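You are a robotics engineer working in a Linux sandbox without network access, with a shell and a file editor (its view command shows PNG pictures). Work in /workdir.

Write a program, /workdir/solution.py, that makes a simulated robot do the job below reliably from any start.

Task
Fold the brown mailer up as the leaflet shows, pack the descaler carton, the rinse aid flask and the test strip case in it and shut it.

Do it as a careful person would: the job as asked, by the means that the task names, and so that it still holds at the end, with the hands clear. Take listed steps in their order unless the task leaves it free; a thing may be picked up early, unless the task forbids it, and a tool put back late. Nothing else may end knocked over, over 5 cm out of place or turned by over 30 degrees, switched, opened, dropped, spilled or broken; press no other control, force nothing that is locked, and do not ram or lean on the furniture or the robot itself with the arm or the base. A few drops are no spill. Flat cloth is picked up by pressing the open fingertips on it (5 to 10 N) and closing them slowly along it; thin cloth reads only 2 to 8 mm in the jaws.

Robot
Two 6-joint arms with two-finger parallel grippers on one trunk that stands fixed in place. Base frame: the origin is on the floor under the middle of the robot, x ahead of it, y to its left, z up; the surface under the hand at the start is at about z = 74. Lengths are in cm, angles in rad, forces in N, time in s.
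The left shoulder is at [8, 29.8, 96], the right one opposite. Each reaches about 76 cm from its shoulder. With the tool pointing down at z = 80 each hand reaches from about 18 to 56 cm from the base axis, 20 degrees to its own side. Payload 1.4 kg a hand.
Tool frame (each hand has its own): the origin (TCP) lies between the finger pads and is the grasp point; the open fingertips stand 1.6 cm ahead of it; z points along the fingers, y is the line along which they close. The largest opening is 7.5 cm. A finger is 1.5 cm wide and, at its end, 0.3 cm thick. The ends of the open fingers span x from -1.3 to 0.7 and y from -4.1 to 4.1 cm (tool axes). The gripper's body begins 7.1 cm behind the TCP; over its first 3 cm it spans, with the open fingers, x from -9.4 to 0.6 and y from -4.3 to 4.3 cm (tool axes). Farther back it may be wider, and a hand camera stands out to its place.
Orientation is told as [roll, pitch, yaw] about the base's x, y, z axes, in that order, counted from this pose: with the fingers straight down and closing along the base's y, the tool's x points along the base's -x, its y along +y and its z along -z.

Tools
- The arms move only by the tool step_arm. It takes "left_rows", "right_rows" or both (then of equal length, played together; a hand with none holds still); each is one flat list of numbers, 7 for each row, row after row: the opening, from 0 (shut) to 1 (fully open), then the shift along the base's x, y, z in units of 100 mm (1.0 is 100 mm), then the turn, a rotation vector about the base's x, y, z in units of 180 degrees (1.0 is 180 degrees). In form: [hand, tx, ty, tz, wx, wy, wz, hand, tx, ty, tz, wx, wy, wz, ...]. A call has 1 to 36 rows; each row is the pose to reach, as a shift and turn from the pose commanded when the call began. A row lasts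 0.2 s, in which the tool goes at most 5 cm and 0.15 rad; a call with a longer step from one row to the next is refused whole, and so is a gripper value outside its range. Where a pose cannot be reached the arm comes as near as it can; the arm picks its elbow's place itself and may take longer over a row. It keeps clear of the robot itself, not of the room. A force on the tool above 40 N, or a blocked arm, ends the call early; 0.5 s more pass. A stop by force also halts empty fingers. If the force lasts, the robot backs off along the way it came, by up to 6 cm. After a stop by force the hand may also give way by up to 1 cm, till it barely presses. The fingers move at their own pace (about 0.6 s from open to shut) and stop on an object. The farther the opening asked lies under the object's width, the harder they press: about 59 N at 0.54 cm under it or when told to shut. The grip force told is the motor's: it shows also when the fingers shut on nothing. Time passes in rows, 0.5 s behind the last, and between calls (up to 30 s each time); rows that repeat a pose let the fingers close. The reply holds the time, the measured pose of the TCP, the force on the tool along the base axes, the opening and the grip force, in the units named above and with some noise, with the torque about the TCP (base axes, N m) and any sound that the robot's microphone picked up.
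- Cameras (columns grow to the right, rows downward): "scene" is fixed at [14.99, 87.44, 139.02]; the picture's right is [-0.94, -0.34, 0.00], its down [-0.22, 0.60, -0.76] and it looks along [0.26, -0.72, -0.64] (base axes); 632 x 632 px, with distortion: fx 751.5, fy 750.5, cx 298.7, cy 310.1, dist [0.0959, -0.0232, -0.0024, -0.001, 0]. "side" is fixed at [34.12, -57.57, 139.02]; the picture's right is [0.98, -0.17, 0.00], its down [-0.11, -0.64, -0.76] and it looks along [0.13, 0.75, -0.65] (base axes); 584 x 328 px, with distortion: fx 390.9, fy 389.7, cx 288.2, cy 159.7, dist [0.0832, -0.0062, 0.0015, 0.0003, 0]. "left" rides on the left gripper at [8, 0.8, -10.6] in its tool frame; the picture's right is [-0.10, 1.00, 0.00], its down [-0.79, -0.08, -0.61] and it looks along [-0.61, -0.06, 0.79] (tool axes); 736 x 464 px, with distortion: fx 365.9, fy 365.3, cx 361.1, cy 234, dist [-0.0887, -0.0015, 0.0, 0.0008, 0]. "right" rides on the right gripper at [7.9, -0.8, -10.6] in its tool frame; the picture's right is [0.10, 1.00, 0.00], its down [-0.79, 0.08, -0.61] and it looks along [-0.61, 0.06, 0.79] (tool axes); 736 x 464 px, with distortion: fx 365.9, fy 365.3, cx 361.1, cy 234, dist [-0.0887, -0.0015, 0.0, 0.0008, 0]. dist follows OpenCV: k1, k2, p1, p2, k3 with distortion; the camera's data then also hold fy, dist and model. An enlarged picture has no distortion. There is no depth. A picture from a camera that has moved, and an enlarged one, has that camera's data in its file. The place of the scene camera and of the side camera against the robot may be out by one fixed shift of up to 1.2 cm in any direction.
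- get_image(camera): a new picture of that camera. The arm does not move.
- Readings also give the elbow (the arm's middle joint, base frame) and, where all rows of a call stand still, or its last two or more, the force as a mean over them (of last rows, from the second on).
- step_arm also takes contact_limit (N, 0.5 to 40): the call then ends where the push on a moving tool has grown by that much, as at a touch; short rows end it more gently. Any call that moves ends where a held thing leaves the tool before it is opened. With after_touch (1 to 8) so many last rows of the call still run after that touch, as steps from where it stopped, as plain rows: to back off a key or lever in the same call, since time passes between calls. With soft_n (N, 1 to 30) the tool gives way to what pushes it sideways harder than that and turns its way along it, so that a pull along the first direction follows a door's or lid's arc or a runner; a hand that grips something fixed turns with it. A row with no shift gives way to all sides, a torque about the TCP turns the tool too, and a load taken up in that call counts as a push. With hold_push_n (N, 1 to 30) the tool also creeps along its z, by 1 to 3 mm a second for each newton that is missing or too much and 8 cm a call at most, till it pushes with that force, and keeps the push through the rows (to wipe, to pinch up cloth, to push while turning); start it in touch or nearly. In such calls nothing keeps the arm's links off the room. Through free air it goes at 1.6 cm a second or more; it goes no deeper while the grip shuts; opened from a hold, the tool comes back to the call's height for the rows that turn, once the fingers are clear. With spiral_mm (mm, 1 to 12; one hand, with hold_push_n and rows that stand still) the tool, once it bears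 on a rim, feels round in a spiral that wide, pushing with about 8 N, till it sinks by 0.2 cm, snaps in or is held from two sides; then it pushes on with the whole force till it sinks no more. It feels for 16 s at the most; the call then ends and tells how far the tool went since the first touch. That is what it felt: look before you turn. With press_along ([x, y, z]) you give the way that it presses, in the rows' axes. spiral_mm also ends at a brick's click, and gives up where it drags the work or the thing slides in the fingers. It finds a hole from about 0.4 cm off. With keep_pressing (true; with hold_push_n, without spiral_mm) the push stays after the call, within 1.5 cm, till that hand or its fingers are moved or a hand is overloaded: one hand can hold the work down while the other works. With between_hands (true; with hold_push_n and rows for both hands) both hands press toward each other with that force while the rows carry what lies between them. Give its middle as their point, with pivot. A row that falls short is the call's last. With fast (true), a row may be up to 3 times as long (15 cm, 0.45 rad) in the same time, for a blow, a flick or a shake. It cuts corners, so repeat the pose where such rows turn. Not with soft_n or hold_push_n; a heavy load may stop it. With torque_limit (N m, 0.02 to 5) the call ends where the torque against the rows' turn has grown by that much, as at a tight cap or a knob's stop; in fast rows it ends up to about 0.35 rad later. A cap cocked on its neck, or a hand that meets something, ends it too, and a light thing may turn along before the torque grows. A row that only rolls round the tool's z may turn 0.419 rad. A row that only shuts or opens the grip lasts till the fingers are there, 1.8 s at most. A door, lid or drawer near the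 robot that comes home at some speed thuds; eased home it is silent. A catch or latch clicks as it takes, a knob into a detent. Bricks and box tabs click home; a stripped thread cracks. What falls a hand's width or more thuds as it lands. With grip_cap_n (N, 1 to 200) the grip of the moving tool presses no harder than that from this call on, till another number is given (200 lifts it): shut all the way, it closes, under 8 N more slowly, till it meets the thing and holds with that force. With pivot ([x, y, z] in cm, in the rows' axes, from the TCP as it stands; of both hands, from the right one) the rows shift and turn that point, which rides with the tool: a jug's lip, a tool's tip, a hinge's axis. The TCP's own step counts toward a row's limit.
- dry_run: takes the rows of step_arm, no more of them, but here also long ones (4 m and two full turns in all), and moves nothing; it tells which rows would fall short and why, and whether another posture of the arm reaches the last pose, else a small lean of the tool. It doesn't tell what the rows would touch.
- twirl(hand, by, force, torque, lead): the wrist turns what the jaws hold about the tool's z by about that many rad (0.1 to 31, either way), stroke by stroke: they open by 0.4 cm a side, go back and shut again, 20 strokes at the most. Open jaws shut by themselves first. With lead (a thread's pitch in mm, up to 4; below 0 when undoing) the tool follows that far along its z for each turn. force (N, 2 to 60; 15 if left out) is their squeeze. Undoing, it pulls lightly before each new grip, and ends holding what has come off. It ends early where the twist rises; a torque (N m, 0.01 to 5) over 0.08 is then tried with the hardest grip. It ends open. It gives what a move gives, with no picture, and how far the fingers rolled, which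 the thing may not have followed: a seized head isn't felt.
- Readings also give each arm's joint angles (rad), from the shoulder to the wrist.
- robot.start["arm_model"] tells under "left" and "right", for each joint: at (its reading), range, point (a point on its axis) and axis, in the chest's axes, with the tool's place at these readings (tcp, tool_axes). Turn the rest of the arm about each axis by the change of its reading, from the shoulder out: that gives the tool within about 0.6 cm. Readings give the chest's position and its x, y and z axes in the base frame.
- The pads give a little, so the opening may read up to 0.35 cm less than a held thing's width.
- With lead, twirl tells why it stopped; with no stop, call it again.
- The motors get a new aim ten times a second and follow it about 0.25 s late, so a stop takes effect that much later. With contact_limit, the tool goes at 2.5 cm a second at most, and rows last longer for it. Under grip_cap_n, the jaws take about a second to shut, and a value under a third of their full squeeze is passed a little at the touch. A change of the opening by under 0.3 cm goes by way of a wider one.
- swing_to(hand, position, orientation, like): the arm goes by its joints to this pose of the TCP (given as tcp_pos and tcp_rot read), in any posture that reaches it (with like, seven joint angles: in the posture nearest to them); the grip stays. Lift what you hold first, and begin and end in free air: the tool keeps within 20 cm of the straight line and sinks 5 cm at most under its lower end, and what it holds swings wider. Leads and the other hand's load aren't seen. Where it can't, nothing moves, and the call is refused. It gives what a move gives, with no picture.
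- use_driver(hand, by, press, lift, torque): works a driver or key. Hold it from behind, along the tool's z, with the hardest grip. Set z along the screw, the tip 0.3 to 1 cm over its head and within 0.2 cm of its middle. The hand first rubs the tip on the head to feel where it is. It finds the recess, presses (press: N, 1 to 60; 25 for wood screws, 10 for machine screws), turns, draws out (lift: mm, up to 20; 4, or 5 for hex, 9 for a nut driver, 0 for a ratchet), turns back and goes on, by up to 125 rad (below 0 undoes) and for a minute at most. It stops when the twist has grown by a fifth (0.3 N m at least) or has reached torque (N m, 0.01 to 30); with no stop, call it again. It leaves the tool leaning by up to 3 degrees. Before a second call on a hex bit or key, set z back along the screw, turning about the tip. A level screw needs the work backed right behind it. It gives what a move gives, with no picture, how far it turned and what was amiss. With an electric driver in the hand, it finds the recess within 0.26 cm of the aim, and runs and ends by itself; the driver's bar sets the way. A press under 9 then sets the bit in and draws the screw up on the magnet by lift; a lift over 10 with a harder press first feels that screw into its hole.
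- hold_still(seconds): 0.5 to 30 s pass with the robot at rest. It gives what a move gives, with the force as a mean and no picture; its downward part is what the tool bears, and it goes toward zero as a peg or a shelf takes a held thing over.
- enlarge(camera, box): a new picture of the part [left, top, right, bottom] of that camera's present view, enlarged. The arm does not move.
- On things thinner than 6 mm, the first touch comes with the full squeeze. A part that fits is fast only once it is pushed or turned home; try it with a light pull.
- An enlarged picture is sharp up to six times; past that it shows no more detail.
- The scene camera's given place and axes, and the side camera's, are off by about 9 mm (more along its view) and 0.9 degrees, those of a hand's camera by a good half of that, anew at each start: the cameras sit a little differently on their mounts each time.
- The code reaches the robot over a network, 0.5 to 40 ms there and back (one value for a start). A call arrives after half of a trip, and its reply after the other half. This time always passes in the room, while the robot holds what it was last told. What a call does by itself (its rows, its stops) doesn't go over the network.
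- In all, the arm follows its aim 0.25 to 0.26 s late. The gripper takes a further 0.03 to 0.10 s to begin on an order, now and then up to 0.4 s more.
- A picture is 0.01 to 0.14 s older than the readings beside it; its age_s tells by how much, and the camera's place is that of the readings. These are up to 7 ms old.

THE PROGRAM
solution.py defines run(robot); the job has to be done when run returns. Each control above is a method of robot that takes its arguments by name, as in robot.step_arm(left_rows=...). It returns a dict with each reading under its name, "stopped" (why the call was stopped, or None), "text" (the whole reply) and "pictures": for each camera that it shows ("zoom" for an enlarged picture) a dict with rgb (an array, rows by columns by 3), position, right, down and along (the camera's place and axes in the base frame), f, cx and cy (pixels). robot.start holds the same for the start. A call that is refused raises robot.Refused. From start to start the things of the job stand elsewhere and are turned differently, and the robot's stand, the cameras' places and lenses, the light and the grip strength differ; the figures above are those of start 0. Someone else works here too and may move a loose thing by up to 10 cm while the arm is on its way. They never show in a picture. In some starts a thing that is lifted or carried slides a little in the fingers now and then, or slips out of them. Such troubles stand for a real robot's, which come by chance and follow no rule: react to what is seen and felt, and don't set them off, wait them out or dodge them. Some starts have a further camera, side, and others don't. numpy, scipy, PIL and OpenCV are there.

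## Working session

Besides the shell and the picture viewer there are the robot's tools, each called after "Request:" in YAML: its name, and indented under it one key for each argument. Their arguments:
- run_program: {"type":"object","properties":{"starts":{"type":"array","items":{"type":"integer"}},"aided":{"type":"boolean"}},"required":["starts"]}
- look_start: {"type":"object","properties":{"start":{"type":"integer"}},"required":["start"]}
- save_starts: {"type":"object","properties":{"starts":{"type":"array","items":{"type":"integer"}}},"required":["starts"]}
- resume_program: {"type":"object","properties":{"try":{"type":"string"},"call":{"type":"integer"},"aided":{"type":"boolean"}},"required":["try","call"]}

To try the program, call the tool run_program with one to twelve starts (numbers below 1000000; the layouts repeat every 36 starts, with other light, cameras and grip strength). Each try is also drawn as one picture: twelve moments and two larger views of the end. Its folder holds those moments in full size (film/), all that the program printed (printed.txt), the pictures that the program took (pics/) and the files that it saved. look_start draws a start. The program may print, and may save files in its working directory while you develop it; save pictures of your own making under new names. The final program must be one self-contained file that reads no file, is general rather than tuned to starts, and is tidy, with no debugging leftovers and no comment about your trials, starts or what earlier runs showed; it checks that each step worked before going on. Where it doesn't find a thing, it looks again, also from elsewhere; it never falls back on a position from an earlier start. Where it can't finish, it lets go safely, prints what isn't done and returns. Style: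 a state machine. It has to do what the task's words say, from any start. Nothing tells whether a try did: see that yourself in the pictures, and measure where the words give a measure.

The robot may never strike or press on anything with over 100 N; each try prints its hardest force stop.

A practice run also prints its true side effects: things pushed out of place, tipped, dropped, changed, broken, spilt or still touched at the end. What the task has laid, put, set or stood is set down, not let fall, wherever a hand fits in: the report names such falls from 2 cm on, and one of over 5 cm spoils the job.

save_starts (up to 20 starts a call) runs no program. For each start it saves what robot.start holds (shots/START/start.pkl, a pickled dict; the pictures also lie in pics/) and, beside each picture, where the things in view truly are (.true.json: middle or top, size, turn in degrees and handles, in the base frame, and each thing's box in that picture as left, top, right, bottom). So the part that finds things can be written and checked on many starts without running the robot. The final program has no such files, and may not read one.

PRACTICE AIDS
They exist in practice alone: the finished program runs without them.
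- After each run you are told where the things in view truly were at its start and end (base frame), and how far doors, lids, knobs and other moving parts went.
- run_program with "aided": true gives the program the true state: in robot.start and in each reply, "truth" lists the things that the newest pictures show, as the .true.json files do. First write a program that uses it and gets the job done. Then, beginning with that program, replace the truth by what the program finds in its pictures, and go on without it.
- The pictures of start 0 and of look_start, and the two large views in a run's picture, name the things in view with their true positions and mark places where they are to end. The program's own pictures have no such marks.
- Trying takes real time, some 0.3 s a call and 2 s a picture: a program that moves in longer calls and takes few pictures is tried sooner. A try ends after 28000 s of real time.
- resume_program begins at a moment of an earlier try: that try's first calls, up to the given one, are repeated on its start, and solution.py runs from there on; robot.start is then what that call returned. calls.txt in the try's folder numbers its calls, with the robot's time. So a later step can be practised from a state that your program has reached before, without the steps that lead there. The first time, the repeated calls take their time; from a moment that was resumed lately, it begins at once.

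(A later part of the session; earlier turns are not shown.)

```bash
cd /workdir; cat dev/p5.py; for f in e9 e14 e16; do echo "#### $f"; cat dev/$f.py; done
```

```text
from itertools import product
X,Y,Z=np.eye(3)
HAND={1:'right',-1:'left'}
OTHER={'left':'right','right':'left'}
def way(o,a): return o*cs(a)+Z*sn(a)
def W(tip,z,tail,g=0,f=(0,0,0),jaw=None,lean=0):
    """waypoint in the box frame; jaw: direction of the finger whose tip is placed"""
    R=aim(z,tail)@Ry(-lean); off=A(0.6*np.clip(lean/8,-1,1),0 if jaw is None else np.sign(R[:,1]@jaw)*3.75*g,1.6)
    return A(*tip)-R@off,R,g,A(*f,*np.cross(R@off/100,f))
def world(F,path): return [(F.c+F.R@p,F.R@R,g,A(*F.R@w[:3],*F.R@w[3:])) for p,R,g,w in path]
def turned(path,about,Q,shift=0): return [(about+Q@(p-about)+shift,Q@R,g,A(*Q@w[:3],*Q@w[3:])) for p,R,g,w in path]
def loaded(w,f,m=(0,0,0)): return w[0],w[1],w[2],A(*f,*m)
def opened(w,g): return w[0],w[1],g,w[3]
def drawn(w,d,g=None): return w[0]-d*w[1][:,2],w[1],w[2] if g is None else g,np.zeros(6)
def raised(w,d,g=None): return w[0]+d*Z,w[1],w[2] if g is None else g,np.zeros(6)
FINGER=np.array([(-0.2,0.2,0.7,0.9),(-1.2,0.3,-1.7,1.8),(-1.4,0.9,-4.6,2.2),(-5,0.7,-5,1.8),(-8,0.3,-6,1.5)])
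BODY=np.array([(x,y,-8,2.0) for x in (-1,-7.8) for y in (-2.8,0,2.8)]+[(-4.4,y,-8.8,2.2) for y in (-3.4,3.4)]+[(-4.4,0,z,3.3) for z in (-11.5,-15.5,-19)]+[(1,0,-13,1),(4.5,0,-12.5,1),(8.5,0,-11.3,1.9)])
def balls(h,p,R,g,q=None):
    q=ik(h,p,R) if q is None else q; a=-SIDE[h]*q[0]; u=A(np.cos(a),np.sin(a),0); d=lambda t:u*np.sin(t)+Z*np.cos(t)
    B=np.vstack([(FINGER+(0,3.75*g,0,0))*(1,k,1,1) for k in (1,-1)]+[BODY]); B[:,:3]=p+B[:,:3]@R.T
    S=A(6,30*SIDE[h],96)+2*u; E=S+26.4*d(q[1]); J=E+FORE*d(q[1]+q[2]-FORE_A); ph=q[1]+q[2]+q[3]-np.pi; Wc=J-7.4*d(ph); n=d(ph+np.pi/2); K=E+6*d(q[1]+q[2]-np.pi/2)
    arm=[(*(Wc+4.5*n),3.8),(*J,4.6)]+[(*(K+(J-K)*t),4.0) for t in (0.05,0.25,0.45,0.65,0.82)]+[(*E,5.0)]+[(*(S+(E-S)*t),4.2) for t in (0.5,0.75)]
    return np.vstack([B,arm])
def gap(B,C): return (np.linalg.norm(B[:,None,:3]-C[None,:,:3],axis=2)-B[:,None,3]-C[None,:,3]).min()
def room(B): return min((np.hypot(np.maximum(B[:-3,0]-15,0),np.maximum(B[:-3,2]-89,0))-B[:-3,3]).min(),(B[10:,2]-B[10:,3]).min()-74)
def ease(h,path):
    """how easily the hand follows a path (above 0: it can), and the room it sweeps"""
    m=1; swept=[]
    for p,R,g,w in path:
        q=ik(h,p,R); m=min(m,(margin(h,p,R)-0.03)/0.25,-1 if q is None else (q[2]-FORE_A-0.4)/0.5)
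        if m<0: return m-1,None
        swept.append(balls(h,p,R,g)); m=min(m,(room(swept[-1])-0.8)/3)
    return m,np.vstack(swept)
def pry(H,o,L,tail,lean,top=28,N=21):
    a0=max(L+0.7-7.5,-0.5); wide=L+0.7-a0; P=H+o*a0+0.3*Z
    def w(a,width,up=0,f=0,edge=0):
        p,R,g,F=W(P+up*Z,-way(o,a+90),tail,width/7.5,-f*Z,-o,lean); F[3:]+=np.cross(o*0.07,-edge*Z); return p,R,g,F
    sq=lambda w,by=1.0:opened(w,w[2]-by/7.5)
    return dict(over=[w(-2,wide,6),w(-2,wide,0.9)],press=[w(-2,wide,0,3),w(-2.3,wide,0,N,2)],close=[sq(w(-2.3,L-a0,0,N,2))],
        lift=[sq(w(a,L-a0*cs(a),0,N,-a/20)) for a in np.linspace(0,top,5)[1:]],leave=[w(top,7.5,0,N),w(top,7.5,0.3,2),w(top-4,7.5,2),w(top/2,7.5,6)])
def wedge(H,o,L,tail,lean,t,top,k,a0=10,pre=5.5,rest=88):
    r=L-1.2; k=1.2*k; shut=t>22; full=0 if shut else 7.5; H=H+0.3*o*shut
    def w(a,r,width,f=(0,0,0),up=0,t=t): return W(H+way(o,a)*r+(0.15+up)*Z+0.15*way(o,a-90)*min(1,a/60),-way(o,90-t),tail,width/7.5,f,o,lean)
    def at(a):
        e=90-t; bite=np.interp(a,(a0,35,70),(L*sn(a0)-0.3,L*sn(a0)-0.3,L-r)); Ft=k*(0.47*a+5)*D/(L/100 if a<e else r/100)
        f=Ft*way(o,a+90)-np.interp(a,(30,70,100,140),(pre,3,2.5,1))*way(o,a); wd=np.interp(a,(20,80),(full,0.4*full))
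        if a<e: return W(H+0.15*Z+way(o,a)*L-bite*way(o,e-12*shut),-way(o,e),tail,wd/7.5,f,o,lean)
        return w(a,r,wd,f)
    low=0.15 if t>4 else 0.35; first=at(a0)
    return dict(over=[w(0,L+1,full,up=6),w(0,L+1,full,up=low+0.1)],meet=[raised(first,0),first],lift=[at(a) for a in np.arange(a0+10,91,10)],
        fold=[at(a) for a in np.linspace(100,top,6)],back=[at(a) for a in np.linspace(top,rest+10,4)[1:]]+[loaded(at(rest),(0,0,0))])
def holder(P,tail,lean,tilt=0,g=1,f=25):
    z=-way(np.cross(tail,Z),90+tilt); w=lambda up,f=0:W(A(*P,0.3+up),z,tail,g,-f*Z,lean=lean)
    return dict(over=[w(11),w(0.8)],press=[w(0,3),w(0,3),w(0,f)],leave=[w(0),w(1.5),w(11)])
def clamp(P,z,tail,lean): return W(P,z,tail,0,lean=lean)
def flat(m): return [w for part in m.values() for w in part]
def ends(m): return [w for part in m.values() for w in (part[0],part[len(part)//2],part[-1])]
FLAP={'front wall':(A(0,-5.39,0),-Y,6.91,0.317),'right lid wing':(A(8.72,18.3,0),X,6.0,0.16),'left lid wing':(A(-8.72,18.3,0),-X,6.0,0.16),
      'right inner wall':(A(17.41,0,0),X,6.89,0.086),'left inner wall':(A(-17.41,0,0),-X,6.89,0.086)}
def ranked(F,options):
    out=[]
    for h,m,cost,tag in options:
        e,B=ease(h,world(F,ends(m)))
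        if e>0: out.append((e-cost,h,m,B,tag))
    return sorted(out,key=lambda x:-x[0])
def plan_pry(F,name,hands=HANDS):
    H,o,L,k=FLAP[name]; n=np.cross(Z,o)
    return ranked(F,((h,pry(H+d*n,o,L,sg*n,lean,top),abs(lean)/60+(30-top)/12,(d,sg,lean,top)) for h in hands for d in ((-7,-3.5,3.5,7) if 'front' in name else (0,)) for sg in (1,-1) for lean in (-14,0,12,22,30) for top in (26,30)))
def plan_wedge(F,name,top,spots,hands=HANDS):
    H,o,L,k=FLAP[name]; n=np.cross(Z,o); best=None
    for h in hands:
        push=ranked(F,((h,wedge(H+d*n,o,L,sg*n,lean,t,top,k),abs(lean)/100+max(0,20-t+12*(t>22))/50,(d,sg,lean,t)) for d in ((-7,-3.5,3.5,7) if 'front' in name else (0,)) for sg in (1,-1) for lean in (-15,0,15,28) for t in (0,10,20,25,32)))[:20]
        hold=ranked(F,((OTHER[h],holder(P,Rz(a)@X,lean),c,(P,a,lean)) for P,c in spots for a in range(0,360,45) for lean in (-20,0,18,30)))
        for a in push:
            for b in hold:
                sc=min(a[0],b[0])+0.2*(a[0]+b[0])-abs((A(*b[4][0],0)-H)@n-a[4][0])/25
                if best and sc<best[0]: continue
                g=gap(a[3],balls(b[1],*world(F,b[2]['press'])[0][:3])); sc-=max(0,6-g)/5
                if g>3.5 and (not best or sc>best[0]): best=(sc,a,b,g)
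    return best
BASE_SPOTS=[((x,y),0) for x in (-7,-3.5,0,3.5,7) for y in (-1,1)]
class Job:
    def __init__(s,robot):
        s.G=Rig(robot); s.robot=robot; s.F=truth_frame(s.G.r); s.held={}; s.ang={}; s.shots=True; s.sim=type(getattr(robot,'_r',robot)).__name__=='Sim'
    def look(s,h=None):
        if not s.sim and ('mailer' not in things(s.G.r) or h=='all'):
            s.note(); s.G.zoom('side',s.F.P(0,3,3),12); s.G.r['truth']=s.G.truth
        s.F=truth_frame(s.G.r); s.note()
    def note(s): s.ang.update({n:t['now'] for n,t in things(s.G.r).items() if 'now' in t})
    def mark(s,tag,h=None):
        r=s.G.r; s.note(); print('%-9s'%tag,'t%.0f'%r['t'],' '.join(w for w in angles(r).split() if not w.endswith(('=0','=-0','=1','=-1'))),*(['| e',s.F.R.T@s.G.err(h)[0],'w',np.round(s.F.R.T@s.G.err(h)[1]/D),'F',np.round(s.F.R.T@s.G.force(h)),'g',r[h+'_gripper_width'],r[h+'_gripper_force']] if h else []))
        if s.sim: s.robot.snap(tag); s.robot.report()
    def shot(s,cams=('side',),at=(0,5,5),rad=22):
        if not s.sim and s.shots:
            for c in cams: s.G.zoom(c,s.F.P(*at),rad)
    def move(s,h,path,**k): return s.G.play(**{h:world(s.F,path)},**k)
    def wait(s,t): s.G.r=s.robot.hold_still(seconds=t)
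    def park(s,h):
        p,R=s.G.des[h]; s.G.go(h,A(p[0],p[1],max(p[2],88)),R); s.G.travel(h,A(30,36*SIDE[h],96),DOWN)
    def over(s,h,w,z=87):
        (p,R,g,_),=world(s.F,[w]); s.G.travel(h,A(p[0],p[1],max(p[2],z)),R,g)
    def hold(s,h,m):
        s.over(h,m['over'][0]); s.move(h,m['over'],step=2,hold=1,free=True); s.move(h,m['press'],step=0.4); s.held[h]=m
    def let_go(s,h): s.move(h,s.held.pop(h)['leave'],step=1.5)
    def pry(s,name,hands=HANDS):
        sc,h,m,B,tag=plan_pry(s.F,name,hands)[0]; print('pry',name,h,tag,round(sc,2))
        s.over(h,m['over'][0]); s.move(h,m['over'],hold=1,free=True); s.G.settle(h); s.move(h,m['press'],step=0.4,hold=1); s.mark('pressed',h)
        s.move(h,m['close'],hold=4,kw=dict(grip_cap_n=13)); s.mark('pinched',h); s.move(h,m['lift'],step=2,turn=0.1,hold=8); s.mark('tilted',h)
        s.move(h,m['leave'],step=1.5,kw=dict(grip_cap_n=200)); s.look(h); s.mark('pried'); return h
    def wedge(s,name,top,spots,hands=HANDS,wait=10):
        sc,a,b,g=plan_wedge(s.F,name,top,spots,hands); print('wedge',name,a[1],a[4],'hold',b[4],'gap %.1f score %.2f'%(g,sc)); h,m=a[1:3]
        s.park(h); s.hold(b[1],b[2]); s.over(h,m['over'][0]); s.move(h,m['over'],hold=1,free=True); s.G.settle(h); s.mark('beside',h)
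        s.move(h,m['meet'],step=0.5,hold=1); s.mark('met',h); s.move(h,m['lift'][:3],step=1); s.mark('lifting',h); s.move(h,m['lift'][3:],step=1); s.mark('lifted',h)
        if top>100: s.move(h,m['fold'],step=1); s.mark('folded',h); s.wait(wait); s.mark('held',h); s.move(h,m['back'],step=1.5); s.mark('eased',h)
        return h,m
    def carry(s,h,grip,c,yaw):
        F0=s.F; n=int(max(abs(yaw-F0.yaw)/6,np.linalg.norm(A(*c)-F0.c[:2])/1.5))+2
        Fs=[Frame(F0.c[:2]+(A(*c)-F0.c[:2])*u,F0.yaw+(yaw-F0.yaw)*u) for u in np.linspace(0,1,n)]
        s.G.play(**{h:[world(F,[raised(grip,0.4)])[0] for F in Fs]+world(Fs[-1],[grip])},turn=0.13,hold=1); s.F=Fs[-1]; s.G.settle(h); s.mark('carried',h)
def ear(k,j,wall0=84,wall=89):
    """k: right/left, j: back/front"""
    H=A(k*9.49,j*5.39,0.15); top=149 if j>0 else 155
    def w(e,g=0,m=0,wall=wall,e_at=None,r=3.4,out=0):
        up=way(j*Y,wall); n=way(j*Y,wall+90); d=k*X*cs(e)+n*sn(e); d2=d if e_at is None else k*X*cs(e_at)+n*sn(e_at)
        p,R,g,_=W(H+r*d2+4.6*up-out*n,-up,-j*d,g,lean=22*(j>0)); return p,R,g,A(0,0,0,*(m*0.128*(0.47*e+5)*D*np.cross(d,-k*X*sn(e)+n*cs(e))))
    e0=0 if j>0 else 22
    first=w(e0,0.45,0,wall0,0,3.2,0.2*(j<0))
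    return dict(over=[raised(first,7),first],shut=[w(e0+8,0.3,0,wall0),w(e0+8,0,0,wall0)],fold=[w(e,0,1) for e in np.linspace(e0+20,top,12)],back=[w(e,0,(e-90)/70) for e in np.linspace(top,92,6)[1:]],leave=[w(92,0.25),w(92,0.25),raised(w(92,0.25),7)])
def side_point(k,a,b,r):
    o=k*X; return A(k*9.82,-0.4,0.15)+6.91*way(o,a)+0.68*way(o,a+b/2)+r*way(o,a+b)+0.15*way(o,a+b-90)
def roll(k,lean=22):
    o=k*X
    def w(a,b,r,t,width,f=(0,0,0),back=0): return W(side_point(k,a,b,r)+back*o,-way(o,90-t),Y,width/7.5,f,-o,lean)
    def edge(a,b,bite,pre):
        return W(side_point(k,a,b,6.89)+0.3*o-bite*way(o,70),-way(o,58),Y,0,-pre*way(o,a+b/2)+1.5*way(o,a+b+90),-o,lean)
    start=W(A(k*25.5,-0.4,0.4),-way(o,58),Y,0,lean=lean)
    return dict(over=[raised(start,6),start],meet=[edge(0,11,0.9,2.5)],lift=[edge(8,18,0.9,3),edge(16,24,1.0,2.5),edge(26,30,1.8,2),edge(36,36,3.2,1)],
      curl=[w(46,44,3.3,33,0,-2.5*o,0.3),w(60,50,3.3,35,0,-3*o,0.3),w(74,58,3.3,38,3,3*way(o,215),0.2),w(84,72,3.3,38,7.5,3*way(o,225)),w(90,88,3.3,36,7.5,3*way(o,240))],
      home=[w(91,90,3.3,34,4.5,-2*Z)],down=[w(91,b,3.3,t,(0.68*sn(b/2)+3.3*sn(b)-0.15*cs(b)+0.1)/cs(t)-0.35,-f*Z) for b,t,f in ((110,26,3),(130,17,3),(150,8,2),(168,2,1))],
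      shut=[w(90,180,3.5,0,0.98),opened(w(90,180,3.5,0,0.98),0)],leave=[opened(w(90,180,3.5,0,0.98),0.35),raised(w(90,180,3.5,0,0.98),8,0.35)])
def do_ear(s,k,j):
    h=HAND[k]; m=ear(k,j,s.ang['back wall' if j>0 else 'front wall']); s.over(h,m['over'][0],90); s.move(h,m['over'],hold=1,free=True); s.G.settle(h); s.move(h,m['shut'],hold=3); s.mark('ear held',h)
    s.move(h,m['fold'][:6],turn=0.13); s.mark('ear half',h); s.move(h,m['fold'][6:],turn=0.13); s.mark('ear over',h); s.wait(6.5+1.5*j); s.move(h,m['back'],turn=0.13); s.mark('ear back',h); s.move(h,m['leave']); s.mark('ear free')
def do_side(s,k):
    h=HAND[k]; m=roll(k); s.over(h,m['over'][0],88); s.move(h,m['over'],hold=1,free=True); s.G.settle(h); s.move(h,m['meet'],step=0.5,hold=1); s.mark('met',h)
    for part in ('lift','curl','home','down'):
        for w in m[part]: s.move(h,[w],step=1); s.mark(part,h)
    s.move(h,m['shut'],hold=4); s.mark('shut',h); s.shot(at=(0,0,4),rad=16); s.move(h,m['leave'],hold=1); s.mark('left')
#### e9
def front(s):
    s.park('left')
    h,m=s.wedge('front wall',150,[((x,y),0) for x in (3.5,7) for y in (-1,1)]); w=m['back'][-1]; s.move(h,[drawn(w,6,0.6)]); s.let_go(OTHER[h]); s.park(OTHER[h]); s.look(); s.mark('front'); s.shot()
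    grip=clamp(A(4*(1 if h=='right' else -1),-5.39,4.6),-Z,X*(-1 if h=='right' else 1),0)
    s.over(h,drawn(grip,6,0.6)); s.move(h,[drawn(grip,6,0.6),opened(grip,0.6)],free=True); s.move(h,[grip],hold=4); s.mark('gripped',h)
    s.carry(h,grip,(34,0),-90); s.move(h,[opened(grip,0.4)],hold=2); s.move(h,[drawn(grip,6,0.4)]); s.park(h); s.look(); s.mark('placed'); s.shot(); checkpoint(s,'placed')
def wing(s,k,top=168):
    h=HAND[k]; s.pry(h+' lid wing',(h,))
    h,m=s.wedge(h+' lid wing',top,[((-k*x,y),0) for x in (3,6) for y in (15,17.5)],(h,),6); s.move(h,[drawn(m['back'][-1],6,0.6)]); s.let_go(OTHER[h]); s.park(OTHER[h]); s.park(h); s.look(); s.mark('wing'); s.shot()
def crank(s,h,grip,steps):
    C=A(0,12.3,0.15); path=[]
    for w,l,down in steps:
        Mw=0.317*(0.47*w+5)*D; Ml=0.29*(0.47*(w-l)+5)*D; top=A(0,5.39,0.15)+6.91*way(Y,w)
        p,=turned([grip],C,Rx(l),top-C); f=(Mw+Ml)/0.069*way(Y,w+90)-down*way(Y,w)
        path.append(loaded(p,f,np.cross((top-p[0])/100,f)-Ml*X))
    s.move(h,path,step=1)
def back(s):
    s.hold('left',holder((-5.5,-0.2),Y,25,g=0.2)); grip=clamp(A(8.72,16.3,2.0),-Z,Y,25)
    s.over('right',drawn(grip,7,0.6)); s.move('right',[drawn(grip,7,0.6),opened(grip,0.6)],free=True); s.G.settle('right'); s.move('right',[grip],hold=4); s.mark('gripped','right'); checkpoint(s,'wing')
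    for st in ((15,0,0),(30,0,0),(50,0,0),(70,0,2),(90,0,4)):
        crank(s,'right',grip,[st]); s.mark('crank %d'%st[0],'right')
    s.shot(); checkpoint(s,'crank90')
def work(s):
    front(s); wing(s,1); checkpoint(s,'wing1'); back(s)
def run(robot): work(begin(robot))
#### e14
def place(s,c,h='left'):
    k=-SIDE[h]; a=s.ang.get('front wall',84); grip=clamp(A(4*k,-5.39,0.15)+4.5*way(-Y,a),-way(-Y,a),-k*X,0)
    s.over(h,drawn(grip,6,0.6)); s.move(h,[drawn(grip,6,0.6),opened(grip,0.6)],free=True); s.move(h,[grip],hold=4); s.mark('gripped',h)
    s.carry(h,grip,c,-90); s.move(h,[opened(grip,0.4)],hold=2); s.move(h,[drawn(grip,7,0.4)]); s.look('all'); s.mark('placed')
def wing(s,k,top=168):
    h=HAND[k]; s.pry(h+' lid wing',(h,))
    h,m=s.wedge(h+' lid wing',top,[((-k*x,y),0) for x in (3,6) for y in (15,17.5)],(h,),6); s.move(h,[drawn(m['back'][-1],6,0.6)]); s.let_go(OTHER[h]); s.park(OTHER[h]); s.park(h); s.look('all'); s.mark('wing'); s.shot()
def crank_at(grip,w,l,down,u=1):
    C=A(0,12.3,0.15); Mw=u*0.38*(0.47*w+5)*D; Ml=u*0.35*(0.47*(w-l)+5)*D; top=A(0,5.39,0.15)+6.91*way(Y,w)
    p,=turned([grip],C,Rx(l),top-C); f=(Mw+Ml)/0.069*way(Y,w+90)-down*way(Y,w)
    return loaded(p,f,np.cross((top-p[0])/100*A(0,1,1),f)-Ml*X)
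def back(s):
    h='right'; s.hold('left',holder((-6,-0.8),Y,22,g=0.2)); grip=clamp(A(8.72,16.3,2.0),-Z,Y,24)
    s.over(h,drawn(grip,7,0.6)); s.move(h,[drawn(grip,7,0.6),opened(grip,0.6)],free=True); s.G.settle(h); s.move(h,[grip],hold=4); s.mark('gripped',h)
    s.move(h,[crank_at(grip,*st) for st in ((15,0,0),(30,0,0),(50,0,0),(70,0,2),(90,0,4))],step=1); s.mark('crank 90',h)
    s.move(h,[crank_at(grip,*st) for st in ((100,2,6),(110,4,9))],step=1); s.mark('crank 110',h); s.let_go('left'); s.park('left'); s.mark('free',h); checkpoint(s,'crank110')
    for st in ((125,7,8),(138,10,6),(150,14,3),(158,18,2)): s.move(h,[crank_at(grip,*st)],step=1); s.mark('crank %d'%st[0],h)
    s.shot(); s.wait(10); s.mark('held',h)
    for w in (140,122,106,92): p=crank_at(grip,w,8+10*(w-90)/68,2+4*(w>100),(w-90)/68); s.move(h,[p],step=1); s.mark('ease %d'%w,h)
    s.move(h,[opened(loaded(p,(0,0,0)),0.5)],hold=2); s.move(h,[drawn(p,7,0.5)]); s.park(h); s.look('all'); s.mark('back'); checkpoint(s,'back')
def ears(s,k):
    h=HAND[k]; s.hold(OTHER[h],holder((-k*20.5,0),Y,0,g=0.5) if 0 else holder((-k*20.5,0),-k*X,-10,g=1)); do_ear(s,k,1); s.look(); do_ear(s,k,-1); s.park(h); s.let_go(OTHER[h]); s.park(OTHER[h]); s.look('all'); s.mark('ears'); s.shot()
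def work(s):
    if s.sim: s.park('left'); s.park('right')
    else: wing(s,-1); place(s,(37,0)); checkpoint(s,'wings'); back(s)
    s.note(); ears(s,1); checkpoint(s,'ears1'); ears(s,-1); checkpoint(s,'ears')

#### e16
def prop(s,k,N=14):
    """hand k holds its back ear so that the back wall stands upright"""
    h=HAND[k]; H=A(k*9.49,5.39,0.15)
    def w(wall,g):
        up=way(Y,wall); d=way(Y,wall+90); return W(H+3.4*d+4.4*up,-up,-d,g,lean=22)
    a=s.ang['back wall']; first=w(a,0.4)
    s.over(h,raised(first,7),90); s.move(h,[raised(first,7),first],hold=1,free=True); s.G.settle(h); s.move(h,[w(a,0)],hold=3); s.move(h,[w(91,0),loaded(w(92,0),-N*Z)],hold=1); s.mark('propped',h)
    s.held[h]=dict(leave=[w(90,0),w(88,0.3),w(88,0.3),raised(w(88,0.3),8)])
def notch(k,t,width,push=0,z=3.9,inward=2):
    o=k*X; p,R,g,_=W(A(k*9.97,-0.4,z),-way(o,90-t),Y,width/7.5,jaw=o,lean=22); f=-push*Z-inward*o
    return p,R,g,A(*f,*np.cross((A(k*9.4,-0.4,7)-p)/100,f))
def finish(s,k):
    h=HAND[k]
    s.move(h,[notch(k,40,3.1,0,4.6)],step=1); s.mark('notch',h)
    for F,z in ((8,4.2),(17,4.0),(26,3.9)): s.move(h,[notch(k,40,3.1,F,z)],step=1,hold=1); s.mark('press %d'%F,h)
    s.wait(4); s.mark('held',h)
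    s.move(h,[opened(notch(k,38,2.9,26),2.3/7.5)],kw=dict(grip_cap_n=20),hold=1); s.mark('closing',h)
    for t in (28,18,9,0):
        wd=3.3*sn(t)+0.98*cs(t); s.move(h,[opened(notch(k,t,wd,26,inward=1),(wd-0.8)/7.5)],step=1); s.mark('swing %d'%t,h)
    w=notch(k,0,0.98,26,inward=0); s.move(h,[opened(w,0)],kw=dict(grip_cap_n=200),hold=3); s.mark('shut',h); s.shot(at=(5,0,4),rad=14)
    w=notch(k,0,0.98,0,inward=0); s.move(h,[opened(w,0),opened(w,0.35),opened(w,0.35),raised(w,8,0.35)],hold=1); s.mark('left')
def start_roll(s,k):
    h=HAND[k]; m=roll(k); s.over(h,m['over'][0],88); s.move(h,m['over'],hold=1,free=True); s.G.settle(h); s.move(h,m['meet'],step=0.5,hold=1); s.mark('met',h)
    for part in ('lift','curl','home'): s.move(h,m[part],step=1); s.mark(part,h)
def work(s):
    s.note(); s.let_go('left'); s.look('all'); prop(s,-1); s.look(); start_roll(s,1); checkpoint(s,'home'); finish(s,1); checkpoint(s,'side1')
def run(robot): work(begin(robot))
```

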